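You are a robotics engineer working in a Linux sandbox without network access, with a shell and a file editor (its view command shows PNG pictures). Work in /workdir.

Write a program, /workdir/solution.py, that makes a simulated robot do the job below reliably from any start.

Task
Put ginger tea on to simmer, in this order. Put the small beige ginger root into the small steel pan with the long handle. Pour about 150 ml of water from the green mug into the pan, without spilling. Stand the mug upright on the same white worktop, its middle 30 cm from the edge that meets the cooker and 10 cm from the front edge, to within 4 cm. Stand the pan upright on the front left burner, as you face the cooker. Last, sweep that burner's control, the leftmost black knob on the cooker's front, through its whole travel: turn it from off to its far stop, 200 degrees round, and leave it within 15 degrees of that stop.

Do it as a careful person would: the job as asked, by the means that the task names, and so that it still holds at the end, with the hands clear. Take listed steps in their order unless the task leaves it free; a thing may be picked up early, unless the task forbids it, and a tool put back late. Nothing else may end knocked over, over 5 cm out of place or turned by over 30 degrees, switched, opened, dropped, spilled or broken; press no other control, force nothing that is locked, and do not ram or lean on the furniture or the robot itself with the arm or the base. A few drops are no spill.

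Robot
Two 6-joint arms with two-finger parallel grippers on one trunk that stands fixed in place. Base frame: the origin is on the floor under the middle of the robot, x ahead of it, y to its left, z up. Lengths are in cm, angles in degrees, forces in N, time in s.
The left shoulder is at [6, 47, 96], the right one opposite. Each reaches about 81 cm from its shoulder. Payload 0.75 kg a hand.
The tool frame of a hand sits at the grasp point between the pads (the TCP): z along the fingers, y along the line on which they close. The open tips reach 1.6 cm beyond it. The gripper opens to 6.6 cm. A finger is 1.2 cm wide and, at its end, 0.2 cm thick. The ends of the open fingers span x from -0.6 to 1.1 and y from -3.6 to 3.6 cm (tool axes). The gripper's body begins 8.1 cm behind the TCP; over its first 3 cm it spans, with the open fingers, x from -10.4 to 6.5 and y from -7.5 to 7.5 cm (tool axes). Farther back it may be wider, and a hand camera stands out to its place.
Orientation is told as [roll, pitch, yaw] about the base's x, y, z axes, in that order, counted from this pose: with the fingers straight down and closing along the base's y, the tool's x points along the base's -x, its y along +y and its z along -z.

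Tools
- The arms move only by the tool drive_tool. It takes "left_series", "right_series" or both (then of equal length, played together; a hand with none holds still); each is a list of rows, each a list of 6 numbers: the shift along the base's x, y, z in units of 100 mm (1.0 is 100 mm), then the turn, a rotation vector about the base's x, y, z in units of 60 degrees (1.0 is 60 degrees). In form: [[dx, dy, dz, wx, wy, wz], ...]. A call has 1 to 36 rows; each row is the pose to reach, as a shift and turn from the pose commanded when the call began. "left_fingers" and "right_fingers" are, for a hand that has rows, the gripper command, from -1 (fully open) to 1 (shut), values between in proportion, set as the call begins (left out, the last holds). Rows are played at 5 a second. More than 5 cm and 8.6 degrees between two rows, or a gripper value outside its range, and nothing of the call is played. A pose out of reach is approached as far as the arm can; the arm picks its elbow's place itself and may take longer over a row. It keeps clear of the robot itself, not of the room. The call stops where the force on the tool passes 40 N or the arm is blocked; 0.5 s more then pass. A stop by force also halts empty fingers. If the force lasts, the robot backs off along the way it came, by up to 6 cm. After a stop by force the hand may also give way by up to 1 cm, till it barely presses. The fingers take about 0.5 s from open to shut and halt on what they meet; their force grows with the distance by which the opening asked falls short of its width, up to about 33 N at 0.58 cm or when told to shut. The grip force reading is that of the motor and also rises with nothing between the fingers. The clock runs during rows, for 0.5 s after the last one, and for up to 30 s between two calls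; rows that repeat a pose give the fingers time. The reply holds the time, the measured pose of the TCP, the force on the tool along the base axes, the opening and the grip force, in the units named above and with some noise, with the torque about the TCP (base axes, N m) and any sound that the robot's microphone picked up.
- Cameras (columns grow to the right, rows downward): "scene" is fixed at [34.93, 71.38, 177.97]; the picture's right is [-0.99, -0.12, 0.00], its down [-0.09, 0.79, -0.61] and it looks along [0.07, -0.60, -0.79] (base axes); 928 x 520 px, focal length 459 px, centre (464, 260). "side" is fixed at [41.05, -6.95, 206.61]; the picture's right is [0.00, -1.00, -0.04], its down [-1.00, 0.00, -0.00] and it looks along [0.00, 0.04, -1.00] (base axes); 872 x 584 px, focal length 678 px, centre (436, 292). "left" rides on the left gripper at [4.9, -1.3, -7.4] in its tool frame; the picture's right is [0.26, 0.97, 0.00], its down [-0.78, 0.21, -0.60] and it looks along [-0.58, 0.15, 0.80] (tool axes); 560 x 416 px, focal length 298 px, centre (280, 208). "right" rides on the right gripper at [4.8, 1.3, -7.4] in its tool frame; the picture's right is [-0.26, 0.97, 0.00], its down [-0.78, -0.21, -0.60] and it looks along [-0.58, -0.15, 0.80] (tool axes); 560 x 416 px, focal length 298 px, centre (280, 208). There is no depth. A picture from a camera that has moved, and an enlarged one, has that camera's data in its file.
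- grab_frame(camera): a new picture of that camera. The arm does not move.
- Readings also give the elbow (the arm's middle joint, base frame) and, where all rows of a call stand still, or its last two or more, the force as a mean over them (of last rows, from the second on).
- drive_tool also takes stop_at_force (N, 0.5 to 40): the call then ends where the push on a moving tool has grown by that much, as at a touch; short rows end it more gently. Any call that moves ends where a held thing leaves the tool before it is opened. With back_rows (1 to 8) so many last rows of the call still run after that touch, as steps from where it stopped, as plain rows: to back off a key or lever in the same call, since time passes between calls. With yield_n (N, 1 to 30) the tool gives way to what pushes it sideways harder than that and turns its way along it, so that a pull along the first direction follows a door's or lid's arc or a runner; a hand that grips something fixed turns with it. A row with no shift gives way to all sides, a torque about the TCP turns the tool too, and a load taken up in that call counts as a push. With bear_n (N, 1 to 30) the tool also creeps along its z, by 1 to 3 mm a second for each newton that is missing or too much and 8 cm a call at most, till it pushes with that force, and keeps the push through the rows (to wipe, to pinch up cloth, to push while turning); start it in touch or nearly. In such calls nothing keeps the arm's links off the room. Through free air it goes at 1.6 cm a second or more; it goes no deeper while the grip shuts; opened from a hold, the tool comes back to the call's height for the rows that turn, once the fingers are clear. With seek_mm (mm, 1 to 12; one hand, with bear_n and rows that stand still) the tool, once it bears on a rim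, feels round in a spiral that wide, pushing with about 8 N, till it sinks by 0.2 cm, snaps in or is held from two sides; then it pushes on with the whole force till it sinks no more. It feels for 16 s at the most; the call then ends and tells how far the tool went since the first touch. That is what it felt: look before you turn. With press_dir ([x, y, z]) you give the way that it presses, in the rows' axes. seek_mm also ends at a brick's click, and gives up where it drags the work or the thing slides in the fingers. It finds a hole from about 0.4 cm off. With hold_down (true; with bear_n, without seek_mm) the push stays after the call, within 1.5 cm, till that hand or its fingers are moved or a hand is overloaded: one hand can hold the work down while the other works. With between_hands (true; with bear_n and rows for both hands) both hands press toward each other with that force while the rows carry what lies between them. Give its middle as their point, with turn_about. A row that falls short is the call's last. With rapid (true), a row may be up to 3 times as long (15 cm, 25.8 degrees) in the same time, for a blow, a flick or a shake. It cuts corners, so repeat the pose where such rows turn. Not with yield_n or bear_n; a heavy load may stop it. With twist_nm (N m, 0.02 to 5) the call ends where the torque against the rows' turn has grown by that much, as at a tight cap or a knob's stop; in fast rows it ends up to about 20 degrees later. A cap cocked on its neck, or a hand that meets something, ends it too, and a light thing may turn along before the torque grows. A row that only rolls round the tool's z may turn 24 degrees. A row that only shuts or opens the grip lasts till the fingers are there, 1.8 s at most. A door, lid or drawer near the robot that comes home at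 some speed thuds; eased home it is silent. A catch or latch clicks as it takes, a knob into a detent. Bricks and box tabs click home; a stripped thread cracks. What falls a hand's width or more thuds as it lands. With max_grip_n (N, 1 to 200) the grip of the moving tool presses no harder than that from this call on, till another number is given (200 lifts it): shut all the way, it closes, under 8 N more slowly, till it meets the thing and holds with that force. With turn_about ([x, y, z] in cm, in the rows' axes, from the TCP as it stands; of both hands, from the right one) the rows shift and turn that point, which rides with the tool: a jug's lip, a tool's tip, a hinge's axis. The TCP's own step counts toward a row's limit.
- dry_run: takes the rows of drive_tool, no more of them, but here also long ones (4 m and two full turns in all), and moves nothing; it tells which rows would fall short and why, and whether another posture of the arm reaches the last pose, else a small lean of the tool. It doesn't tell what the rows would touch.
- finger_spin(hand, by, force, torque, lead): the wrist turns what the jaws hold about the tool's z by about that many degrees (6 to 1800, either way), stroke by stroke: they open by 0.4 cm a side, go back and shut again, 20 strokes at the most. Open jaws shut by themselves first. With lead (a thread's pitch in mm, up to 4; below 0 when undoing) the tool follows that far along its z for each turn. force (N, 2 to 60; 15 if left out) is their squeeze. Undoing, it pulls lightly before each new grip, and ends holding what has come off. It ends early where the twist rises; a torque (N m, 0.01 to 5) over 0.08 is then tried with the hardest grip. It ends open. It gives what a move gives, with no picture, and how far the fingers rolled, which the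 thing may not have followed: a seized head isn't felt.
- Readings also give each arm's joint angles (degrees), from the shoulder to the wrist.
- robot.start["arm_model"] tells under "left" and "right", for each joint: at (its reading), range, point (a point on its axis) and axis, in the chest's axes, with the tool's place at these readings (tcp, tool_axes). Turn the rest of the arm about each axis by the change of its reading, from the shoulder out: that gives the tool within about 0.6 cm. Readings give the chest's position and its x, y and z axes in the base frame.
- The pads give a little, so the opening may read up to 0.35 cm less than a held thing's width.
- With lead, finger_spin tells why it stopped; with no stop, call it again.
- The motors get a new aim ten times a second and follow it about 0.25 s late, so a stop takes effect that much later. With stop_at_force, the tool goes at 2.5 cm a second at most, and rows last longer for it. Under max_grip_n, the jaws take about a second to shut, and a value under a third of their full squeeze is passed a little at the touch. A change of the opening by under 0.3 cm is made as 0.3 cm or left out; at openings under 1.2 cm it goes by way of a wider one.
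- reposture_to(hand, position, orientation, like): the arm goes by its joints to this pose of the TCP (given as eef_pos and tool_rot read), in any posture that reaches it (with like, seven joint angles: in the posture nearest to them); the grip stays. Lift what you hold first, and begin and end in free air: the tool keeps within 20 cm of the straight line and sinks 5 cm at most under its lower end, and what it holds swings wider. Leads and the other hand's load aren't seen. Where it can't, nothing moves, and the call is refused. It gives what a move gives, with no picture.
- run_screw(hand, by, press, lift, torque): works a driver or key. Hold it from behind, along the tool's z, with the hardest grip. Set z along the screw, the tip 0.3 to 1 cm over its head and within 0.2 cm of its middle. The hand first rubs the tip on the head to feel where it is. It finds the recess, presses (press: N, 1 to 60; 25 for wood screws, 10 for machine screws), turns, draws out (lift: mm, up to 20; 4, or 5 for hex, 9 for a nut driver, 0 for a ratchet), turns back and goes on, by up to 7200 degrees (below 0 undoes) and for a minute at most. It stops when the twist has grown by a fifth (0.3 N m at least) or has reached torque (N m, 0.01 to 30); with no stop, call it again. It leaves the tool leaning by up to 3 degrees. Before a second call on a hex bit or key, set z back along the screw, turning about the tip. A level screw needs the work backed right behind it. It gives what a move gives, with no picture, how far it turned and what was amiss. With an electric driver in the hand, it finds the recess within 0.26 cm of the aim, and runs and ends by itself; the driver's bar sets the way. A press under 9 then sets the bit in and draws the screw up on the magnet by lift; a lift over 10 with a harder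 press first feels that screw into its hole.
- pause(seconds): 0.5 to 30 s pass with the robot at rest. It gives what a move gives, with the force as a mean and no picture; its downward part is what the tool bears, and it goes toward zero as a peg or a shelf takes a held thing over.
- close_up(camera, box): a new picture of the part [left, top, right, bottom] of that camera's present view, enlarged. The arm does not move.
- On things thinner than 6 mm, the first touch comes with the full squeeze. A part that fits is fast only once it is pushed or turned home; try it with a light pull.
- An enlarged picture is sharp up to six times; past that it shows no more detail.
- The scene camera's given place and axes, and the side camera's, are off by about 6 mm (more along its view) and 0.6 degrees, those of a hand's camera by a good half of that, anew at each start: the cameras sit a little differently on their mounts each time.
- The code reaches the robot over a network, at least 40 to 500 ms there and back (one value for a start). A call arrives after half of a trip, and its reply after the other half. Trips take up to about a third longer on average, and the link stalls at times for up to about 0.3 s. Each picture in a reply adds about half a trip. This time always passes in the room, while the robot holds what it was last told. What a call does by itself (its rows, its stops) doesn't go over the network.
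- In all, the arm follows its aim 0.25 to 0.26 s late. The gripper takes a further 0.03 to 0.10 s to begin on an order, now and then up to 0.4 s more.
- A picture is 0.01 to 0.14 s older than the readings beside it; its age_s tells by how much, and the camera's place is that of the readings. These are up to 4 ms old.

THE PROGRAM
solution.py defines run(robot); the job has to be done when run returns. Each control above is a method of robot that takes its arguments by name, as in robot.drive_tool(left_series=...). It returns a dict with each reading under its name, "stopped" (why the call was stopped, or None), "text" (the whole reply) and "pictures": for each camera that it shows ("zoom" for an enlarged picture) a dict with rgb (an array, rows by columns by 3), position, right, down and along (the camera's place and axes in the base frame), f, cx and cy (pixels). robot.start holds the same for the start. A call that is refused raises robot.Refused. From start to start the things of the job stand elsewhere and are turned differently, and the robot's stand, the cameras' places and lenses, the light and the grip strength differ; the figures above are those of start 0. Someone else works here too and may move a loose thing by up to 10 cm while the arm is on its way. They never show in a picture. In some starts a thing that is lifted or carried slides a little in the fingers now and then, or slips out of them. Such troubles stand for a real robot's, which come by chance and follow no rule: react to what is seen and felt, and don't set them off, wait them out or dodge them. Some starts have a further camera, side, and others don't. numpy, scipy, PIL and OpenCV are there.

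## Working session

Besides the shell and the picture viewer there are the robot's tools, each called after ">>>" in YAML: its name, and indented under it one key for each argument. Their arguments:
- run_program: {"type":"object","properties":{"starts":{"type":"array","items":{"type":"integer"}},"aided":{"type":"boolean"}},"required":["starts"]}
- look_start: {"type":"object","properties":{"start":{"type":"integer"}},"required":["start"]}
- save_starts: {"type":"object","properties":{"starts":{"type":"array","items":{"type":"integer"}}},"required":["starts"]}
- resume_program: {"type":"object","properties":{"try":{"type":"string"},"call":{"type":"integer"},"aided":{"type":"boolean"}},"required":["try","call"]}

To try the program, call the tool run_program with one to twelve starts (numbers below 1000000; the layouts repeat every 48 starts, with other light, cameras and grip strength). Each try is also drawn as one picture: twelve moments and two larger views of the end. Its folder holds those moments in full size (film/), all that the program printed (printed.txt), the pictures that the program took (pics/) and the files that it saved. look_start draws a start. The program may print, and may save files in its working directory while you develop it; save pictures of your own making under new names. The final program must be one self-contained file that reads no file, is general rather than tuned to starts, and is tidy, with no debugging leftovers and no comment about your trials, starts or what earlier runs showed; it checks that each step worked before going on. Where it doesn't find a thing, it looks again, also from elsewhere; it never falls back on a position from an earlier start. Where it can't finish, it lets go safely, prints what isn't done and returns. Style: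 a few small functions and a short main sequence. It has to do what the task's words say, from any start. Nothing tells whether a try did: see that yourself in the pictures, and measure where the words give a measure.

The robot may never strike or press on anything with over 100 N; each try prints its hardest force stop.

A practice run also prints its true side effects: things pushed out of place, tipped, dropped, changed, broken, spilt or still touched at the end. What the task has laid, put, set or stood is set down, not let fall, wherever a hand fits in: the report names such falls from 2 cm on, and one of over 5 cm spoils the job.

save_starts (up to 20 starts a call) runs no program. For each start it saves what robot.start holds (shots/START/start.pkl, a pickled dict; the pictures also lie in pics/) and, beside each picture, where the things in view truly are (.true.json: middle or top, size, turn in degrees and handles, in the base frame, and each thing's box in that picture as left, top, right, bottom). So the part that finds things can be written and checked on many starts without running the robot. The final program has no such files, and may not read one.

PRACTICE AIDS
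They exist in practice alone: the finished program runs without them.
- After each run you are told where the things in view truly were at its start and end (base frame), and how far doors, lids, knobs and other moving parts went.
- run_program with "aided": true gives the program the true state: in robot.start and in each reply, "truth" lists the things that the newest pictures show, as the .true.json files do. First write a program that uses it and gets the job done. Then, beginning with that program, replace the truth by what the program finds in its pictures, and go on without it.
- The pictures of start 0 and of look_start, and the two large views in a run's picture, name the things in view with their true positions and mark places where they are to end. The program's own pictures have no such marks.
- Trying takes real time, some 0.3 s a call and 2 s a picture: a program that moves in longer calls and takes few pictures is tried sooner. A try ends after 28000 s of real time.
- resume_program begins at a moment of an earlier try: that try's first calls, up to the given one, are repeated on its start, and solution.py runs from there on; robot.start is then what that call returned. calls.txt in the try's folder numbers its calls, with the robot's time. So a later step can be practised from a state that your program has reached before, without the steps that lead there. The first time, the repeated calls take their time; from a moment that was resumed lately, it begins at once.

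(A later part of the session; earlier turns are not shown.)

```bash
cd /workdir && cat src/a_geom.py src/b_view.py src/c_models.py src/e_find.py src/f_kitchen.py src/z_main.py; cat dev/e49.py; cat dev/t76.py
```

```text
"""Ginger tea: ginger into the pan, water from the mug, mug aside, pan on the burner, knob round.

Lengths are in cm, angles in degrees, places in the robot's base frame.
"""
import copy
from collections import namedtuple
from functools import partial
from itertools import chain, product

import cv2
import numpy as np
from scipy import ndimage
from scipy.spatial import ConvexHull, cKDTree
from scipy.spatial.transform import Rotation

X, Y, Z = np.eye(3)
FINGERS_DOWN = np.diag([-1.0, 1.0, -1.0])

SHOULDERS = {"left": np.array([6.0, 47.0, 96.0]), "right": np.array([6.0, -47.0, 96.0])}
UPPER_ARM, FOREARM, HAND_LENGTH, ELBOW_OFFSET = 30.6, 30.0, 20.0, 11.25
FULL_STRETCH = 58.5
CAMERA_PLACE = np.array([4.9, 0, -7.4])
JOINT_RANGE = np.array([(-175, 175), (-104, 70), (0, 0), (2, 178), (-175, 175), (-105, 126), (-175, 175)])

WORKTOP_Z, GRATE_Z, CLEAR_Z = 91.4, 94.6, 108.0
MUG_RADIUS, MUG_BORE, MUG_HEIGHT, MUG_DEPTH, EAR_COURSE = 3.87, 3.5, 9.5, 8.9, 162
MUG_FLOOR_LINE, REFRACTION = 9.22, 0.7
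HOOKED_AXES, CARRYING_TIP = Rotation.from_rotvec([62, -95, -72], degrees=True).as_matrix(), 32
PAN_RADIUS, PAN_HEIGHT, HANDLE_COURSE = 6.8, 6.9, -125
# How a pan can come to rest at the cooker: how far left of its edge, give or take how much, its height, its lean.
PAN_RESTS = (4, 3, 92.4, -10), (0, 4, 93.2, -19), (-11, 11, GRATE_Z, 0)
DIAL_RADIUS, KNOB_TRAVEL = 3.1, 200
LOOKS = 5


# ---------------------------------------------------------------- geometry

def norm(v):
    return np.linalg.norm(v, axis=-1)


def unit(v):
    v = np.asarray(v, float)
    return v / norm(v)[..., None]


def heading(angle):
    """Level unit vector(s) at this angle from the base's x axis."""
    a = np.radians(angle)
    return np.stack([np.cos(a), np.sin(a), np.zeros_like(a)], -1)


def bearing(v):
    return np.degrees(np.arctan2(v[1], v[0]))


def wrap(angle):
    return (angle + 180) % 360 - 180


def turn(vector):
    """Rotation matrix of a rotation vector."""
    return Rotation.from_rotvec(vector, degrees=True).as_matrix()


def turn_of(matrix):
    return Rotation.from_matrix(matrix).as_rotvec(degrees=True)


def angle_between(a, b):
    return np.degrees(np.arccos(np.clip(unit(a) @ unit(b), -1, 1)))


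def swing_between(a, b):
    """The shortest rotation vector that turns one direction into another."""
    axis = np.cross(a, b)
    return axis / max(norm(axis), 1e-9) * angle_between(a, b)


def tool_axes(along, closing):
    z = unit(along)
    y = unit(closing - z * (closing @ z))
    return np.column_stack([np.cross(y, z), y, z])


def tipped_up(axes, angle):
    return turn(angle * unit(np.cross(axes[:, 2], Z))) @ axes


def aim(course, dip):
    """Tool axes that point along a course, dipped below level, the jaws closing level."""
    d = np.radians(dip)
    return tool_axes(heading(course) * np.cos(d) - Z * np.sin(d), heading(course + 90))


# ---------------------------------------------------------------- pictures

def sample(image, pixels):
    return ndimage.map_coordinates(image, [pixels[..., 1] - 0.5, pixels[..., 0] - 0.5], order=1, mode="nearest")


class View:
    """A picture with its camera; `hidden` marks the pixels that the hand's own fingers cover."""

    def __init__(self, picture):
        self.rgb = np.asarray(picture["rgb"], np.float32)
        self.eye = np.array(picture["position"], float)
        self.axes = np.array([picture[k] for k in ("right", "down", "along")], float)
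        self.f, self.centre = picture["f"], np.array([picture["cx"], picture["cy"]], float)
        self.size = np.array(self.rgb.shape[1::-1])
        self.hidden = np.zeros(self.rgb.shape[:2], np.uint8)
        self.maps = {}

    def project(self, points):
        c = (points - self.eye) @ self.axes.T
        return self.centre + self.f * c[..., :2] / np.maximum(c[..., 2:], 0.05)

    def rays(self, pixels):
        return unit((pixels - self.centre) / self.f @ self.axes[:2] + self.axes[2])

    def scale(self, points):
        """Pixels to the cm at these points."""
        return self.f / np.maximum((points - self.eye) @ self.axes[2], 1.0)

    def box(self, place, radius):
        """A part of the picture, of the picture's shape, that holds this much round a place."""
        half = np.minimum(radius * self.scale(place) * self.size / self.size[1], self.size / 2)
        middle = np.clip(self.project(place), half, self.size - half)
        return np.r_[middle - half, middle + half].round().astype(int).tolist()

    def shows(self, pixels):
        inside = np.all((pixels > 1) & (pixels < self.size - 1), -1)
        u, v = np.moveaxis(np.clip(pixels, 0, self.size - 1).astype(int), -1, 0)
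        return inside & (self.hidden[v, u] == 0)

    def map(self, quality):
        """How green, dark, ... the picture is, for the light that falls on each part."""
        if quality not in self.maps:
            light = cv2.blur(self.rgb.mean(2), (61, 61)) + 25
            channels = np.moveaxis(cv2.GaussianBlur(self.rgb, (0, 0), 0.7), -1, 0)
            self.maps[quality] = QUALITIES[quality](*channels) / light
        return self.maps[quality]

    def read(self, quality, pixels):
        return sample(self.map(quality), pixels)

    def cooker(self, corner):
        """The pixels that look to the right of the worktop."""
        rays = self.rays(np.dstack(np.meshgrid(*(np.arange(n) + 0.5 for n in self.size))))
        beside = self.eye[1] + rays[..., 1] * (corner[2] - self.eye[2]) / np.minimum(rays[..., 2], -1e-3)
        return beside < corner[1] + 0.8

    def without_cooker(self, corner):
        view = copy.copy(self)
        view.hidden = self.hidden | self.cooker(corner)
        return view

    def with_cooker(self, corner):
        """The same view for a handle that may lie over the cooker, against which it is the paler."""
        view = copy.copy(self)
        view.maps = {**self.maps, "handle": np.where(self.cooker(corner), self.map("pale"), self.map("dark"))}
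        return view

    def hide(self, points):
        outline = self.project(points).clip(-5000, 5000).astype(np.int32)
        cv2.fillConvexPoly(self.hidden, cv2.convexHull(outline), 1)

    def hide_fingers(self, tcp, axes, opening):
        ribs = [(1.8, -0.8, 0.8, -0.15, 0.45), (-3.5, -3.5, 2.3, 0.2, 2.7), (-5.5, -4.6, 3.1, 0.4, 3.1),
                (-7.0, -4.6, 3.0, 0.5, 3.1)]
        for side in (-1, 1):
            corners = np.array([(x, side * (opening / 2 + y), z)
                                for z, *box in ribs for x in box[:2] for y in box[2:]])
            self.hide(tcp + corners @ axes.T)
        smooth = cv2.medianBlur(self.rgb.astype(np.uint8), 5).astype(float)
        grey = (smooth.max(2) < 150) & (np.ptp(smooth, axis=2) < 12 + 0.33 * smooth.max(2))
        self.hidden = cv2.dilate(cv2.dilate(self.hidden, np.ones((9, 9))) & grey, np.ones((9, 9)))

    def rotate(self, rotation, pivot):
        self.eye = pivot + rotation @ (self.eye - pivot)
        self.axes = self.axes @ rotation.T


QUALITIES = {
    "green": lambda r, g, b: 3 * np.maximum(g - r, -0.1 * g),
    "dark": lambda r, g, b: -0.45 * (r + g + b),
    "handle": lambda r, g, b: -0.45 * (r + g + b),
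    "tan": lambda r, g, b: 2.5 * np.minimum(0.8 * r - b, 4 * (g - 0.5 * r)),
    "pale": lambda r, g, b: 3 * r,
    "white": lambda r, g, b: 1.3 * np.minimum(np.minimum(r, g), b),
}


def squaring_turn(view, doubt):
    """The rotation that makes the room's straight edges in a view run along the base axes."""
    grey = np.sqrt(view.rgb.mean(2) * 255).astype(np.uint8)
    found = cv2.createLineSegmentDetector().detect(grey)[0]
    if found is None:
        return np.eye(3)
    ends = found.reshape(-1, 2, 2) + 0.5
    length = norm(ends[:, 1] - ends[:, 0])
    keep = (length > 12) & view.shows(ends.mean(1))
    if keep.sum() < 5:
        return np.eye(3)
    rays, length = view.rays(ends[keep]), length[keep]
    normals = unit(np.cross(rays[:, 0], rays[:, 1]))
    noise = np.hypot(0.5 / length, 0.004)[:, None] * np.sqrt(1 - unit(rays.sum(1)) ** 2).clip(0.2)
    doubt = np.radians(doubt)
    steps = np.linspace(-2.4, 2.4, 15) * doubt
    tries = np.stack(np.meshgrid(steps, steps, steps), -1).reshape(-1, 3)
    misses = (normals + np.cross(tries[:, None], normals)) / (noise + 0.17 * doubt)
    votes = np.exp(-0.5 * (misses ** 2).min(2)) @ np.minimum(length, 80)
    best = Rotation.from_rotvec(tries[np.argmax(votes * np.exp(-0.02 * (norm(tries) / doubt) ** 2))])
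    each = np.arange(len(normals))
    for width in (4, 3, 3, 2, 1.5, 1.5, 1.5):
        n = best.apply(normals)
        axis = np.abs(n / noise).argmin(1)
        miss = (n / noise)[each, axis]
        slope = np.cross(n, np.eye(3)[axis]) / noise[each, axis, None]
        weighted = slope.T / (1 + (miss / width) ** 2) ** 2
        step = np.linalg.solve(weighted @ slope + np.eye(3) / doubt ** 2,
                               weighted @ miss + best.as_rotvec() / doubt ** 2)
        best = Rotation.from_rotvec(-step) * best
    return best.as_matrix()


# ---------------------------------------------------------------- fitting outlines to pictures
# A pose is [x, y, z, yaw, lean about x, lean about y]. A model takes the camera's place in the
# thing's own frame and gives the edges seen from there.

Edge = namedtuple("Edge", "points inward seen quality")


def axes_of(pose):
    return turn([pose[4], pose[5], 0]) @ turn(Z * pose[3])


def pose_of(place, axes):
    lean = swing_between(Z, axes[:, 2])
    return np.r_[place, bearing(turn(-lean) @ axes[:, 0]), lean[:2]]


def curve_edge(points, inward, eye, quality, seen=True):
    """An edge along a curve; the quality is higher on the side that `inward` points to."""
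    across = unit(np.cross(np.gradient(points, axis=0), points - eye))
    across *= np.where((across * inward).sum(1) < 0, -1, 1)[:, None]
    return Edge(points, across, np.broadcast_to(seen, len(points)), quality)


def bar_edges(spine, half_width, half_depth, eye, quality):
    """Both sides of a bar of oval section whose spine lies in the x-z plane."""
    along = unit(np.gradient(spine, axis=0))
    across = unit(np.cross(along, spine - eye))
    reach = np.hypot(half_width * across[:, 1], half_depth * (across * np.cross(along, Y)).sum(1))
    return [Edge(spine + s * reach[:, None] * across, -s * across, np.ones(len(spine), bool), quality)
            for s in (1, -1)]


def hull_edge(points, eye, quality):
    """The outline of a convex body."""
    sight = aim(bearing(points.mean(0) - eye), angle_between(Z, points.mean(0) - eye) - 90)
    local = (points - eye) @ sight
    flat = local[:, :2] / np.maximum(local[:, 2:], 0.5)
    corners = ConvexHull(flat).vertices
    corners = np.r_[corners, corners[0]]
    length = np.r_[0, np.cumsum(norm(np.diff(flat[corners], axis=0)))]
    at = np.linspace(0, length[-1], 48, endpoint=False)
    outline = np.column_stack([np.interp(at, length, column) for column in points[corners].T])
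    return curve_edge(outline, points.mean(0) - outline, eye, quality)


def resample(table, count):
    table = np.array(table, float)
    at = np.linspace(0, len(table) - 1, count)
    return np.column_stack([np.interp(at, np.arange(len(table)), column) for column in table.T])


def placed_edges(view, model, pose):
    axes = axes_of(pose)
    return [Edge(pose[:3] + e.points @ axes.T, e.inward @ axes.T, e.seen, e.quality)
            for e in model((view.eye - pose[:3]) @ axes)]


def contrast(view, model, pose, shifts, margin):
    """For each shift of the pose, how plainly the picture shows the model's outline (at most 1)."""
    total, count, expected = 0, 0, 0
    for edge in placed_edges(view, model, pose):
        points, step = edge.points[edge.seen] + shifts[:, None], margin * edge.inward[edge.seen]
        inner, outer = view.project(points + step), view.project(points - step)
        rise = view.read(edge.quality.strip("~"), inner) - view.read(edge.quality.strip("~"), outer)
        rise = 0.5 * np.tanh(np.abs(rise) * 3) if "~" in edge.quality else np.tanh(rise * 1.5)
        shown = view.shows(inner) & view.shows(outer)
        total, count, expected = total + (rise * shown).sum(1), count + shown.sum(1), expected + len(edge.seen)
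    return total / np.maximum(0.5 * (count + expected), 1)


def grid(reach, step):
    """Shifts of up to `reach` along x, y and z."""
    lines = [np.arange(-int(r / s), int(r / s) + 1) * s for r, s in zip(reach, np.broadcast_to(step, 3))]
    return np.stack(np.meshgrid(*lines), -1).reshape(-1, 3)


def candidates(view, model, pose, shifts, yaws, margin, count):
    """The best few, well apart, of all these shifts and turns of a pose."""
    poses = [pose + np.r_[0, 0, 0, yaw, 0, 0] for yaw in yaws]
    scores = np.array([contrast(view, model, p, shifts, margin) for p in poses])
    found = []
    for _ in range(count):
        i, j = np.unravel_index(scores.argmax(), scores.shape)
        found.append(poses[i] + np.r_[shifts[j], 0, 0, 0])
        scores[:, norm(shifts - shifts[j]) < 1.5] = -1
    return found


def search(view, model, pose, shifts, yaws, margin):
    return candidates(view, model, pose, shifts, yaws, margin, 1)[0]


def edge_offsets(view, edge, reach):
    """How far inward of each point of an edge the picture has a step, and how clear that is."""
    offsets = np.linspace(-1.5, 1.5, 31) * reach
    pixels = view.project(edge.points[:, None] + offsets[:, None] * edge.inward[:, None])
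    profile = view.read(edge.quality.strip("~"), pixels)
    width = np.clip(1.0 / np.median(view.scale(edge.points)) / (0.1 * reach), 1.2, 4)
    rise = ndimage.gaussian_filter1d(profile, width, order=1, mode="nearest") * width * 2.5
    rise = np.abs(rise) if "~" in edge.quality else rise
    peak = (rise * np.exp(-0.5 * (offsets / reach) ** 2))[:, 2:-2].argmax(1) + 2
    before, at, after = (rise[np.arange(len(peak)), peak + k] for k in (-1, 0, 1))
    exact = peak + np.clip(0.5 * (after - before) / np.maximum(2 * at - before - after, 1e-6), -1, 1)
    clear = np.clip((at - 0.05) / 0.15, 0, 1)
    return (exact - 15) * 0.1 * reach, clear, edge.seen & view.shows(pixels[:, 10:21]).all(1)


def fit(views, model, pose, doubt, reach=0.8):
    """Settles a pose on the edges in the views. Gives it with the share of the outline that agrees."""
    start, doubt = np.array(pose, float), np.array(doubt, float)
    pose, free = start.copy(), np.flatnonzero(doubt)
    for reach in reach * np.array([1, 1, 0.7, 0.5, 0.35, 0.25, 0.25]):
        slopes, misses, weights, counted, seen = [], [], [], [], 0
        spins = np.radians([turn_of(axes_of(pose + 0.01 * step) @ axes_of(pose).T) * 100 for step in np.eye(6)[3:]])
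        for view in views:
            for edge in placed_edges(view, model, pose):
                near = max(reach, 2 / np.median(view.scale(edge.points)))
                miss, clear, shown = edge_offsets(view, edge, near)
                slopes.append(np.c_[edge.inward, np.cross(edge.points - pose[:3], edge.inward) @ spins.T][:, free])
                misses.append(miss)
                weights.append(clear * shown / (1 + (2 * miss / near) ** 2) ** 2)
< truncated lines 348-424 >
...N_RADIUS + spout)[:, None] * heading(angles) + PAN_HEIGHT * Z
    far = heading(bearing(eye) + 180 + np.linspace(-70, 70, 16))
    floor = 6.1 * far + 0.5 * Z
    at_rim = floor + (eye - floor) * (PAN_HEIGHT - 0.5) / max(eye[2] - 0.5, 0.1)
    return [curve_edge(rim, -heading(angles), eye, "~dark"),
            curve_edge(floor, Z, eye, "~dark", norm(at_rim[:, :2]) < 6)]


def pan_model(eye):
    return pan_handle(eye) + pan_bowl(eye, spout=0.85)


def pan_against_cooker(eye):
    """The black handle is a little paler than the cooker, and its steel root much so."""
    root = np.linspace(7.3, 8.7, 6)[:, None] * X + 5.2 * Z
    return (bar_edges(PAN_GRIP[:, :3], PAN_GRIP[:, 3], 1.05, eye, "pale") + bar_edges(root, 0.85, 0.7, eye, "pale")
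            + pan_bowl(eye, spout=0.85))


def ginger_model(eye):
    around = heading(np.linspace(0, 360, 28, endpoint=False))
    radii, centre = np.array([3.2, 1.35, 1.05]), 1.05 * Z
    towards = unit((eye - centre) / radii)
    side = unit(np.cross(towards, X + 0.01 * Y))
    ring = around[:, :1] * side + around[:, 1:2] * np.cross(towards, side)
    return [curve_edge(centre + ring * radii, -ring * radii, eye, "tan")]


def burner_model(eye):
    """The part of a burner's pale ring that its cap doesn't hide."""
    around = heading(bearing(eye) + np.linspace(-120, 120, 42))
    return [curve_edge(5.6 * around, -around, eye, "pale")]


def corner_model(eye):
    """The worktop's corner between its front edge and the cooker."""
    run = np.linspace(1, 32, 32)[:, None]
    face = Z * (eye[0] < 0)
    return [curve_edge(run * X + 0.4 * Y, Y, eye, "white"), curve_edge(run * Y - 2.9 * face, X + face, eye, "white")]


def dial_model(eye):
    """The dial plate of a cooker knob; z is the knob's axis, x is up. Its foot is lost against a dark gap."""
    around = heading(np.linspace(-140, 140, 41))
    return [curve_edge(DIAL_RADIUS * around + 0.2 * Z, -around, eye, "dark")]


def mark_model(eye):
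    """The yellow mark on a knob's bar."""
    line = np.linspace(0.6, 1.6, 12)[:, None] * X + 2.9 * Z
    return [curve_edge(line + 0.14 * s * Y, -s * Y, eye, "tan") for s in (1, -1)]


# ---------------------------------------------------------------- keeping clear

def block(xs, ys, zs):
    lines = [np.linspace(low, high, int((high - low) / 1.2) + 2) for low, high in (xs, ys, zs)]
    return np.stack(np.meshgrid(*lines), -1).reshape(-1, 3)


def tube(radius, low, high):
    ring = radius * heading(np.arange(0, 360, 50 / radius))
    return np.vstack([ring + z * Z for z in np.arange(high, low - 0.1, -0.95)])


def hand_cloud(opening):
    """Points on the gripper, in its tool frame."""
    finger = np.vstack([block((-wide, wide + 0.2), (opening / 2, opening / 2 + thick), (z, z))
                        for z, wide, thick in resample([(1.6, 0.6, 0.2), (-2.4, 2, 1.8), (-6.4, 3, 2.7)], 9)])
    return np.vstack([finger, finger * [1, -1, 1], block((-3, 3), (-7.7, 7.7), (-11, -7.2)),
                      block((4, 6.5), (-2.4, 2.4), (-9.3, -6.8)), block((-10.4, -3), (-2.5, 2.5), (-14, -9)),
                      block((-3, 3), (-2.5, 2.5), (-20, -11))])


GINGER_CLOUD = np.vstack([block((-3.3, 3.3), (-0.7, 0.7), (0.7, 1.6)), block((-2, 2), (-1.4, 1.4), (0, 2.2))])
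MUG_CLOUD = np.vstack([tube(MUG_RADIUS, 0, MUG_HEIGHT), *(MUG_EAR + [0.5, y, 0] for y in (-0.8, 0.8))])
PAN_CLOUD = np.vstack([tube(PAN_RADIUS, 0, PAN_HEIGHT), block((-1, 1), (-7.6, -7.6), (PAN_HEIGHT, PAN_HEIGHT)),
                       block((7, 9), (-1, 1), (6.2, 6.2)), *(PAN_GRIP[:, :3] + [0, y, 1] for y in (-1.2, 0, 1.2))])


def placed(cloud, pose):
    return pose[:3] + cloud @ axes_of(pose).T


def clearance(cloud, obstacles):
    """The least distance, counted up to 2 cm, from a cloud of points to a tree of obstacles."""
    return min(obstacles.query(cloud, distance_upper_bound=2)[0].min(), 2)


# ---------------------------------------------------------------- finding things

# `body` is the part of `model` that is sought first, turned by each of `yaws`, to within `margin`.
Thing = namedtuple("Thing", "name body model cloud yaws margin sure least_width free_width")
MUG = Thing("mug", mug_body, mug_model, MUG_CLOUD, [0], 0.7, 0.33, 0.35, 2.3)
PAN = Thing("pan", pan_bowl, pan_model, PAN_CLOUD, [0], 0.3, 0.42, 1.0, 6.6)
BOWL = PAN._replace(model=pan_bowl, sure=0.38)
GINGER = Thing("ginger", ginger_model, ginger_model, GINGER_CLOUD, range(0, 180, 15), 0.6, 0.45, 1.0, 4.2)


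def find(view, thing, near, shifts, near_by):
    """The pose of a thing that stands at one of these shifts from a pose, or None.

    From near by, its height is fitted too, and a fainter outline will do, the more so where it was expected.
    """
    spots = candidates(view, thing.body, np.r_[near[:4], 0, 0], shifts, thing.yaws, thing.margin, 6)
    if thing.model is not thing.body:
        around = grid((1.8 * thing.margin,) * 2 + (0,), 0.6 * thing.margin + 0.1)
        spots = [search(view, thing.model, spot, around, range(0, 360, 5), 0.38) for spot in spots]

    def certainty(found):
        pose, score = found
        return score / thing.sure / (np.interp(norm(pose[:2] - near[:2]), (3.5, 6), (0.55, 0.75)) if near_by else 1)
    doubt = [2, 2, near_by, 15 * (thing is not BOWL), 0, 0]
    pose, score = max((fit([view], thing.model, spot, doubt, 0.6) for spot in spots), key=certainty)
    pose[3] = wrap(pose[3])
    LOG.append((thing.name, pose, score))  #dbg
    return pose if certainty((pose, score)) > 1 else None


def find_corner(view):
    pose = search(view, corner_model, np.r_[38, -5, WORKTOP_Z, 0, 0, 0], grid((20, 35, 0), 0.7), [0], 0.8)
    pose, score = fit([view], corner_model, pose, [2, 2, 0, 0, 0, 0])
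    LOG.append(('corner', pose, score))  #dbg
    return pose[:3] if score > 0.5 else None
LOG = []  #dbg


class Kitchen:
    """The hands, the fixed cameras, where the things were last seen, and the worktop's corner at the cooker."""

    def __init__(self, robot):
        readings = dict(robot.start)
        self.left, self.right = Hand(robot, "left", readings), Hand(robot, "right", readings)
        self.cameras = [name for name in ("scene", "side") if name in robot.start["pictures"]]
        self.corner = self.burner = None
        self.poses = {}
        self.water_to_keep = None
        self.pan_stands = False

    def fixed_views(self, place, radius):
        """Each fixed camera's enlarged picture of what lies round a place."""
        for camera in self.cameras:
            whole = View(self.left.call("grab_frame", camera=camera)["pictures"][camera])
            view = View(self.left.call("close_up", camera=camera, box=whole.box(place, radius))["pictures"]["zoom"])
            view.rotate(squaring_turn(whole, 0.5), view.eye)
            yield view

    def hand_views(self, places):
        """Pictures from the left hand, which looks at each of these places in turn."""
        for place in places:
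            self.left.hover(place, 26, 75)
            yield self.left.look()

    def find(self, view, thing, near, reach, near_by=False):
        """The pose of a thing on the worktop, within reach (x, y) of a pose, or None.

        The right hand sees the pan at a flat angle, where the arm's error in height matters much.
        """
        shifts = grid((*reach, 3 * (near_by and thing is PAN)), (1.15 * thing.margin, 1.15 * thing.margin, 1))
        x, y, _ = (near[:3] + shifts - self.corner).T
        shifts = shifts[(x > 0) & (y > 0) & (x < (37 if thing.name == "pan" else 27))]
        return find(view.without_cooker(self.corner) if thing is PAN else view, thing, near, shifts, near_by)

    def park(self):
        self.right.park()
        self.left.park()

    def survey(self):
        """Finds the worktop's corner, which counts once a near look shows it where another picture did."""
        self.park()
        ahead = np.array([48.0, 8, WORKTOP_Z])
        spots = [ahead + [-8, y, 0] for y in (-5, -17, 7)]
        for guess in map(find_corner, chain(self.fixed_views(ahead, 50), self.hand_views(spots))):
            if guess is not None:
                self.corner = find_corner(next(self.hand_views([guess + [4, 8, 0]])))
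                print('corner', [(p[:2], round(float(s), 2)) for n, p, s in LOG[-2:]], turn_of(self.left.skew))  #dbg
                if self.corner is not None and norm(self.corner - guess) < 4:
                    return self.locate(GINGER, MUG, PAN)
        raise Setback("the worktop's corner wasn't found")

    def locate(self, *things):
        """Seeks things all over the worktop, from one viewpoint after another."""
        self.park()
        middle = np.r_[self.corner + [18, 22, 0], 0]
        spots = [self.corner + [x, y, 0] for x, y in ((12, 20), (22, 12), (12, 35))]
        for view in chain(self.fixed_views(middle[:3], 30), self.hand_views(spots)):
            found = {thing.name: self.find(view, thing, middle, (18, 22)) for thing in things}
            print('locate', [(n, p[:4], round(float(s), 2)) for n, p, s in LOG[-len(things):]])  #dbg
            self.poses.update({name: pose for name, pose in found.items() if pose is not None})
            things = [thing for thing in things if found[thing.name] is None]
            if not things:
                return
        raise Setback(f"the {things[0].name} wasn't found")

    def locate_vessels(self):
        self.locate(MUG, PAN)

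    def inspect(self, hand, thing, go_and_look):
        """Takes a near look at a thing, following it if it has been moved. Gives its pose and the view."""
        for _ in range(LOOKS):
            expected = self.poses[thing.name]
            view = go_and_look(expected)
            seen = self.find(view, thing, expected, (11, 11), near_by=True)
            print('inspect', LOG[-1][0], LOG[-1][1][:4], round(LOG[-1][2], 2), turn_of(hand.skew))  #dbg
            if seen is None:
                if not hand.load:
                    self.locate(PAN if thing is BOWL else thing)
            elif norm(seen[:2] - expected[:2]) > 3:
                self.poses[thing.name] = np.r_[seen[:2], expected[2], seen[3:]]
            else:
                self.poses[thing.name] = seen
                return seen, view
        raise Setback(f"the {thing.name} doesn't show from near by")

    def look_down(self, hand, thing, spot, distance, dip, aside=0.12):
        """Inspects a thing from above, aiming at a spot given in its own frame, each time from farther off."""
        distances = iter(distance + 2 * np.arange(LOOKS))

        def go_and_look(pose):
            hand.hover(placed(spot, pose), next(distances), dip, aside)
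            return hand.hide_load(hand.look())
        return self.inspect(hand, thing, go_and_look)

    def overlook_pan(self):
        def go_and_look(pose):
            self.right.overlook(pose[:3] + 12 * Z, 34)
            return self.right.look()
        self.inspect(self.right, PAN, go_and_look)

    def obstacles(self, *things):
        return cKDTree(np.vstack([placed(thing.cloud, self.poses[thing.name]) for thing in things]))


# ---------------------------------------------------------------- the job

def clear_hands(kitchen):
    for hand in (kitchen.left, kitchen.right):
        for _ in range(3):
            try:
                hand.withdraw()
                break
            except Exception as trouble:
                print(f"Setback: {trouble}")


def attempt(kitchen, step, look_again):
    """Tries a step a few times. Whatever goes wrong, the hands withdraw, and its things are sought anew."""
    for number in range(6):
        try:
            if number and look_again:
                look_again(kitchen)
            step(kitchen)
            return True
        except Exception as trouble:
            print(f"Setback: {trouble}")
            if not isinstance(trouble, Setback): import traceback; builtins.print(traceback.format_exc()[-700:])  #dbg
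            clear_hands(kitchen)
    return False


def run(robot):
    START.update(robot.start)  #dbg
    kitchen = Kitchen(robot)
    steps = [("finding the things", Kitchen.survey, None),
             ("the ginger into the pan", put_ginger, Kitchen.locate_vessels),
             ("the water into the pan and the mug to its place", add_water, Kitchen.locate_vessels),
             ("the pan onto the burner", put_pan, seek_pan),
             ("the knob to its far stop", turn_knob, None)]
    while steps and attempt(kitchen, *steps[0][1:]):
        steps.pop(0)
    clear_hands(kitchen)
    print("Not done: " + "; ".join(step[0] for step in steps) if steps else "Done.")

_set_down = Hand.set_down
def dropping(self, place, axes):
    if self.load is PAN and not hasattr(self, 'dropped'):
        self.dropped = 1
        c = KITCHEN[0].corner
        seed = int(abs(sum(START['left_joint angles']) * 977 + sum(START['right_wrist_force']) * 7919 + START['pictures']['scene']['f'] * 131))
        want = c[1] + (11, 3, 0, -3, -6, -13)[seed % 6]
        poses = between((self.place, self.axes), (np.r_[place[:2], self.place[2]], axes), 1.6, 5)
        part = [p for p in poses if p[0][1] + 12.7 - 3 > want]
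        if part: self.play(part)
        self.load = None
        self.fingers(6.6, rows=4); self.move(self.place - 6 * heading(55), speed=10)
        builtins.print('let go for y', want - c[1]); print(true_tilt(self, PAN))
        raise Setback("the pan isn't between the fingers")
    _set_down(self, place, axes)
Hand.set_down = dropping
KITCHEN = []
def run(robot):
    START.update(robot.start)
    kitchen = Kitchen(robot); KITCHEN.append(kitchen)
    attempt(kitchen, Kitchen.survey, None)
    builtins.print(attempt(kitchen, put_pan, seek_pan))
    clear_hands(kitchen)
from t75 import *
ims=[]
for s in (24,44,12,2,22):
    corner=np.r_[CORN[s],91.4]
    for f in sorted(glob.glob(f'/workdir/runs/111_start{s}/p*.pkl')):
        d=pickle.load(open(f,'rb'))
        if d['cam']!='right': continue
        p,R=tool(d,'right')
        if abs(R[2,1])<0.5 or d['state']['right_grip_width']<6: continue
        t=tr(d,'milk pan')
        if not t or not t.get('handles'): continue
        v,E,p,R=hv(d,'right'); hd=np.array(t['handles'][0])
        pan=np.r_[0,0,0,t['yaw'],-t['tilt'],0]; pan[:3]=hd-placed(np.array([16.0,0,7.6]),pan)
        out=[s,f[-7:-4],'tilt',t['tilt'],'y',round(pan[1]-corner[1])]
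        for vv in (v,v.with_cooker(corner)):
            spots = candidates(vv, pan_handle_end_on, pan, grid((1.8, 1.8, 2.8), 0.3), [0], 0.2, 3)
            seen, score = best_fit(vv, pan_handle_end_on, spots, [0.5, 0.5, 0.5, 0, 0, 0], 0.4)
            out+=['|',round(score,2),(turn(-Z*t['yaw'])@(seen-pan)[:3]).round(1)]
        print(*out); ims.append(cv2.resize(draw(vv,pan_handle_end_on,seen,gamma=0.7),(336,250),interpolation=cv2.INTER_AREA))
ims=ims[:20]
while len(ims)%5: ims.append(0*ims[0])
cv2.imwrite('/workdir/dev/o70.png',np.vstack([np.hstack(ims[i:i+5]) for i in range(0,len(ims),5)])[:,:,::-1])
```

```bash
cd /workdir && cat src/d_arm.py; cat dev/t75.py; cat dev/mk.sh
```

```text
# ---------------------------------------------------------------- the arms

class Setback(Exception):
    """A step has gone wrong and has to be begun again."""


def postures(side, place, axes):
    """Both sets of joint angles (wrist bent either way) that reach a pose; none if it is too far."""
    mirror = -1 if side == "left" else 1
    span = span_of(side, place, axes)
    reach = norm(span)
    if not 9 < reach < UPPER_ARM + FOREARM - 0.3:
        return []
    lift, fold = (np.degrees(np.arccos((a * a + reach * reach - b * b) / (2 * a * reach)))
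                  for a, b in ((UPPER_ARM, FOREARM), (FOREARM, UPPER_ARM)))
    waist, lean = bearing(span), angle_between(Z, span)
    at_wrist = (turn(Z * waist) @ turn(Y * (lean + fold))).T @ axes
    bend = angle_between(Z, at_wrist[:, 2])
    first = bearing(at_wrist[:, 2])
    last = bearing((turn(Z * first) @ turn(Y * bend)).T @ at_wrist[:, 0])
    return [np.array([mirror * waist, lean - lift - ELBOW_OFFSET, 0, lift + fold + ELBOW_OFFSET,
                      mirror * wrap(first + flip), sign * bend, mirror * wrap(last + flip)])
            for flip, sign in ((0, 1), (180, -1))]


def leeway(joints):
    """Degrees that the joint nearest to its stop has left."""
    return np.delete(np.minimum(joints - JOINT_RANGE[:, 0], JOINT_RANGE[:, 1] - joints), 2).min()


def wrist_ease(joints):
    return np.minimum(joints - JOINT_RANGE[:, 0], JOINT_RANGE[:, 1] - joints)[4:].min()


def span_of(side, place, axes):
    """From the shoulder to the wrist."""
    return place - HAND_LENGTH * axes[:, 2] - SHOULDERS[side]


def in_reach(side, place, axes):
    return (norm(span_of(side, place, axes)) < FULL_STRETCH - 0.2
            and any(leeway(joints) > 5 for joints in postures(side, place, axes)))


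def drawn_in(side, place, axes):
    """The place itself or, if it is too far, the nearest one on its level that the arm stretches to."""
    span = span_of(side, place, axes)
    excess = norm(span[:2]) - np.sqrt(max(FULL_STRETCH ** 2 - span[2] ** 2, 0))
    return place - max(excess, 0) * heading(bearing(span))


def first_in_reach(side, poses):
    for pose in poses:
        if in_reach(side, *pose):
            return pose
    raise Setback(f"the {side} arm can't reach")


def between(start, end, step, swing):
    """Poses from one to another, the last included, at most `step` and `swing` apart."""
    rotation = turn_of(end[1] @ start[1].T)
    count = int(np.ceil(max(norm(end[0] - start[0]) / step, norm(rotation) / swing, 1)))
    return [(start[0] + share * (end[0] - start[0]), turn(share * rotation) @ start[1])
            for share in np.arange(1, count + 1) / count]


class Hand:
    """An arm with its gripper and camera. `skew` is what the tool is truly turned beyond its reading."""

    def __init__(self, robot, side, readings):
        self.robot, self.side, self.readings = robot, side, readings
        self.skew = np.eye(3)
        self.load = self.hold = self.taken_at = None

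    def call(self, control, **arguments):
        reply = getattr(self.robot, control)(**arguments)
        self.readings.update(reply)
        return reply

    def reading(self, name):
        return np.array(self.readings[f"{self.side}_{name}"], float)

    @property
    def place(self):
        return self.reading("eef_pos")

    @property
    def read_axes(self):
        return Rotation.from_euler("xyz", self.reading("tool_rot"), degrees=True).as_matrix() @ FINGERS_DOWN

    @property
    def axes(self):
        return self.read_axes @ self.skew

    @property
    def opening(self):
        return float(self.reading("grip_width"))

    @property
    def span(self):
        return span_of(self.side, self.place, self.axes)

    def note_hold(self, pose):
        """Remembers how the thing at this pose sits in the hand."""
        self.hold = self.axes.T @ (pose[:3] - self.place), self.axes.T @ axes_of(pose)

    def held_pose(self, slip=np.eye(3)):
        return pose_of(self.place + self.axes @ slip @ self.hold[0], self.axes @ slip @ self.hold[1])

    @property
    def held_tilt(self):
        return norm(self.held_pose()[4:])

    def bringing(self, place, axes):
        """The tool's pose that has the held thing at this place, with these axes."""
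        tool = axes @ self.hold[1].T
        return place - tool @ self.hold[0], tool

    def about_wrist(self, axes, waist=0):
        """The tool's pose with these axes that leaves shoulder and elbow as they are, the waist turned by so much."""
        return SHOULDERS[self.side] + turn(waist * Z) @ self.span + HAND_LENGTH * axes[:, 2], axes

    def play(self, poses, **options):
        """Plays poses as rows, from where the tool is. Tells whether they all ran."""
        place, axes = self.place, self.axes
        for first in range(0, len(poses), 36):
            part = poses[first:first + 36]
            rows = [np.r_[(p - place) / 10, turn_of(a @ axes.T) / 60].tolist() for p, a in part]
            if self.call("drive_tool", **{f"{self.side}_series": rows}, **options)["stopped"]:
                print('STOP', self.readings['stopped'][:75])  #dbg
                self.check_load()
                return False
            if norm(turn_of(part[-1][1] @ self.axes.T)) > 6: print('SHORT', self.reading('joint angles').round())  #dbg
            place, axes = part[-1]
        self.check_load()
        return True

    def move(self, place, axes=None, speed=12.0, within=4.0, **options):
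        """Goes straight to a pose and makes up for sag till it is `within` so many cm of it."""
        axes = self.axes if axes is None else axes
        goal = drawn_in(self.side, place, axes), axes
        stops = 0
        for _ in range(5):
            poses = between((self.place, self.axes), goal, speed / 5, min(0.6 * speed, 8))
            stopped = not self.play(poses + poses[-1:], **options)
            miss = max(norm(goal[0] - self.place), norm(turn_of(goal[1] @ self.axes.T)) / 4)
            if miss < within or stopped and "stop_at_force" in options:
                return
            stops += stopped
            if stops > (3 if self.load else 1):
                raise Setback(f"the {self.side} arm is blocked")
            if stopped and self.load and norm(self.span) > 42 and self.place[2] > self.taken_at[0][2] + 2:
                self.fold()

    def creep(self, place, axes):
        """Goes straight in short steps, so that the joints' friction can't take the tool far off the line."""
        for pose in between((self.place, axes), (place, axes), 1.1, 8):
            self.move(*pose, speed=4, within=0.6)

    def fold(self):
        """Draws a loaded arm in, first raising the shoulder and then bending the elbow.

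        Were both done at once with the arm stretched, the joints' friction would read as a collision.
        """
        span, axes = self.span, self.axes
        high, eased = (self.place - span + turn(angle * unit(np.cross(span, Z))) @ span * 1.005 for angle in (15, 10))
        corners = [(place, axes) for place in (self.place, high, eased, np.r_[eased[:2], self.place[2] + 1])]
        self.play([pose for start, end in zip(corners, corners[1:]) for pose in between(start, end, 1.4, 8)])
        print('folded', norm(span).round(1), norm(self.span).round(1), self.place, self.reading('wrist_force'))  #dbg

    def swing_to(self, place, axes):
        """Goes through free air by the joints, into the posture that is farthest from their stops."""
        place = drawn_in(self.side, place, axes @ self.skew.T)
        like = max(postures(self.side, place, axes @ self.skew.T), key=wrist_ease)
        orientation = Rotation.from_matrix(axes @ self.skew.T @ FINGERS_DOWN).as_euler("xyz", degrees=True)
        return not self.call("reposture_to", hand=self.side, position=place.tolist(), orientation=orientation.tolist(),
                             like=like.tolist())["stopped"]

    def travel(self, place, axes):
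        """Rises clear of the things on the worktop, crosses over, and comes down to a pose."""
        if self.place[2] < CLEAR_Z - 1:
            self.move(np.r_[self.place[:2], CLEAR_Z])
        self.swing_to(np.r_[place[:2], max(place[2], CLEAR_Z)], axes)
        self.move(place, axes, within=0.6)

    def park(self):
        place = SHOULDERS[self.side] + [22, 0, 20]
        if norm(self.place - place) > 4:
            self.travel(place, FINGERS_DOWN)

    def hover(self, target, distance, dip, aside=0.12):
        """Has the camera look at a place past the fingers, as steeply as the arm can, up to `dip`."""
        course = bearing(target - SHOULDERS[self.side])
        ahead = distance * np.array([-0.11, aside if self.side == "left" else -aside, 1])
        self.travel(*first_in_reach(self.side, [(target - aim(course, d) @ ahead, aim(course, d))
                                                for d in range(dip, 25, -3)]))

    def overlook(self, target, distance):
        """Has the camera, rolled above the fingers, look down between them at a place beyond the arm's reach."""
        course = bearing(target - SHOULDERS[self.side])

        def pose(dip):
            sight = aim(course, dip)[:, 2]
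            axes = turn(130 * sight) @ aim(course, dip + 22)
            return target - distance * sight - axes @ CAMERA_PLACE, axes
        self.travel(*first_in_reach(self.side, map(pose, range(48, 10, -3))))

    def touch(self, direction, force, rows):
        """Goes on until the tool bears lightly on something."""
        self.play([(self.place, self.axes)] * rows, bear_n=force, press_dir=direction.tolist())

    def fingers(self, opening, rows=3, **options):
        command = float(np.clip(1 - opening / 3.3, -1, 1))
        self.play([(self.place, self.axes)] * rows, **{f"{self.side}_fingers": command}, **options)
        return self.opening

    def check_load(self):
        if self.load and self.opening < self.load.least_width:
            name, self.load = self.load.name, None
            raise Setback(f"the {name} isn't between the fingers")

    def grasp(self, thing, pose, force):
        """Shuts the fingers on the thing that stands at this pose."""
        self.fingers(0, rows=8, max_grip_n=force)
        self.note_hold(pose)
        self.load, self.taken_at = thing, (self.place, self.axes)
        self.check_load()

    def set_down(self, place, axes):
        """Carries the load over a pose of the tool and lowers it till it stands."""
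        self.move(np.r_[place[:2], max(self.place[2], place[2] + 6)], axes, speed=8, within=1.5)
        self.move(place + 6 * Z, axes, speed=6, within=0.5)
        self.move(place + 1.5 * Z, axes, speed=2.5, within=0.6, stop_at_force=35)
        print('over', self.place - place, self.reading('wrist_force'))  #dbg
        self.move(place - 0.3 * Z, axes, speed=2, stop_at_force=35)
        print('further', self.place - place, self.reading('wrist_force'))  #dbg

    def withdraw(self):
        """Puts a load back where it was taken, draws the open fingers back, and parks."""
        if self.load:
            place, axes = self.taken_at
            self.move(np.r_[self.place[:2], max(self.place[2] + 3, place[2] + 7)], axes, speed=6)
            self.set_down(place, axes)
        if self.place[2] < CLEAR_Z:
            self.let_go(-8 * self.axes[:, 2])
        elif self.opening < 6:
            self.fingers(6.6)
        self.park()

    def let_go(self, away):
        """Opens as far as the load needs, draws back, and opens fully."""
        load, self.load = self.load, None
        self.fingers(max(load.free_width if load else 2.3, self.opening + 0.5), rows=4)
        self.move(self.place + away, speed=6)
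        self.fingers(6.6)

    def close_up(self, view, place, radius):
        """An enlarged picture of what lies round a place in the view just taken."""
        zoomed = View(self.call("close_up", camera=self.side, box=view.box(place, radius))["pictures"]["zoom"])
        zoomed.hide_fingers(self.place, self.read_axes, self.opening)
        zoomed.rotate(self.axes @ self.read_axes.T, self.place)
        return zoomed

    def look(self, level=True):
        """A picture of the hand's camera, set square by the room's edges."""
        view = View(self.call("grab_frame", camera=self.side)["pictures"][self.side])
        view.hide_fingers(self.place, self.read_axes, self.opening)
        if level:
            self.skew = self.read_axes.T @ squaring_turn(view, 3.0) @ self.read_axes
        view.rotate(self.axes @ self.read_axes.T, self.place)
        return view

    def hide_load(self, view):
        if self.load:
            view.hide(placed(1.08 * self.load.cloud, self.held_pose()))
        return view
from pv import *
import time
from multiprocessing import Pool
RESTS=((11, 5, WORKTOP_Z, 0),(4, 3, 92.4, -10), (0, 4, 93.2, -19), (-11, 11, GRATE_Z, 0))
def rooted(eye):
    root = np.linspace(7.3, 8.7, 6)[:, None] * X + 5.2 * Z
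    return pan_model(eye) + bar_edges(root, 0.85, 0.7, eye, "handle")
def fallen(view, corner, model):
    spots = []
    for aside, reach, z, lean in RESTS:
        rest = np.r_[corner[:2] + [17, aside], z, HANDLE_COURSE, lean, 0]
        for bowl in candidates(view, pan_bowl, rest, grid((10, reach, 0), 0.4), [0], 0.35, 2):
            spots.append(search(view, model, bowl, grid((0.4, 0.4, 0), 0.2), range(-50, 51, 2), 0.3))
    return best_fit(view, model, spots, [2, 2, 1, 10, 6, 2], 0.6)
CORN={0:(41,-9),2:(36,-14),3:(36,6),6:(31,-19),12:(31,1),22:(41,-9),24:(31,-9),44:(36,1),21:(36,6),1:(31,-9),25:(41,-9),23:(31,6),16:(31,1)}
def one(job):
    f,t,s=job
    d=pickle.load(open(f,'rb')); v,E,p,R=hv(d,'right'); corner=np.r_[CORN[s%48],91.4]
    if t is None: t=tr(d,'milk pan')
    if not t or not t.get('handles'): return None
    hd=np.array(t['handles'][0]); out=[f.split('runs/')[1].replace('_start','_')[:-4], 'tilt',t['tilt'],'y',round(hd[1]+13-corner[1])]
    v=v.with_cooker(corner)
    for model in (pan_model,rooted):
        pose,sc=fallen(v,corner,model)
        e=placed(np.array([16.0,0,7.6]),pose)-hd
        out+=['|',round(sc,2),(turn(-Z*t['yaw'])@e).round(1)]
    return out
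if __name__=='__main__':
    T={107:{'yaw': -118.0, 'tilt': 0,'handles': [[43.8, -12.0, 99.0]]},108:{'yaw': -125.0, 'tilt': 19,'handles': [[41.1, -18.5, 104.8]]},109:{'yaw': -102.0, 'tilt': 17,'handles': [[46.4, -20.1, 105.0]]},110:{'yaw': -134.0, 'tilt': 0, 'handles': [[39.1, -33.3, 102.2]]}}
    jobs=[(f'/workdir/runs/{r}_start38424/r{i}.pkl',T[r],24) for r in T for i in (0,2)]
    jobs+=[(f'/workdir/runs/111_start{s}/p{n:03d}.pkl',None,s) for s,n in ((24,38),(24,41),(24,63),(44,44),(44,47),(44,65),(12,41),(12,44),(12,51),(2,40),(2,43),(2,52))]
    jobs+=[(f,None,int(f.split('start')[1].split('/')[0])) for f in pickle.load(open('/workdir/dev/oncooker.pkl','rb'))[1::3]]
    with Pool(2) as P: res=P.map(one,jobs)
    for r in res:
        if r: print(*r)
#!/bin/bash
# mk.sh exp.py : src/[a-y]_*.py + dev/x.py + exp ; mk.sh dev : all + aids ; no argument: the final program
cd /workdir
if [ $# -eq 0 ]; then cat src/[a-z]_*.py | grep -v '#dbg$' > solution.py
elif [ "$1" = dev ]; then cat src/[a-z]_*.py dev/x.py > solution.py
else cat src/[a-y]_*.py dev/x.py "$@" > solution.py; fi
python3 -m py_compile solution.py && echo built
```

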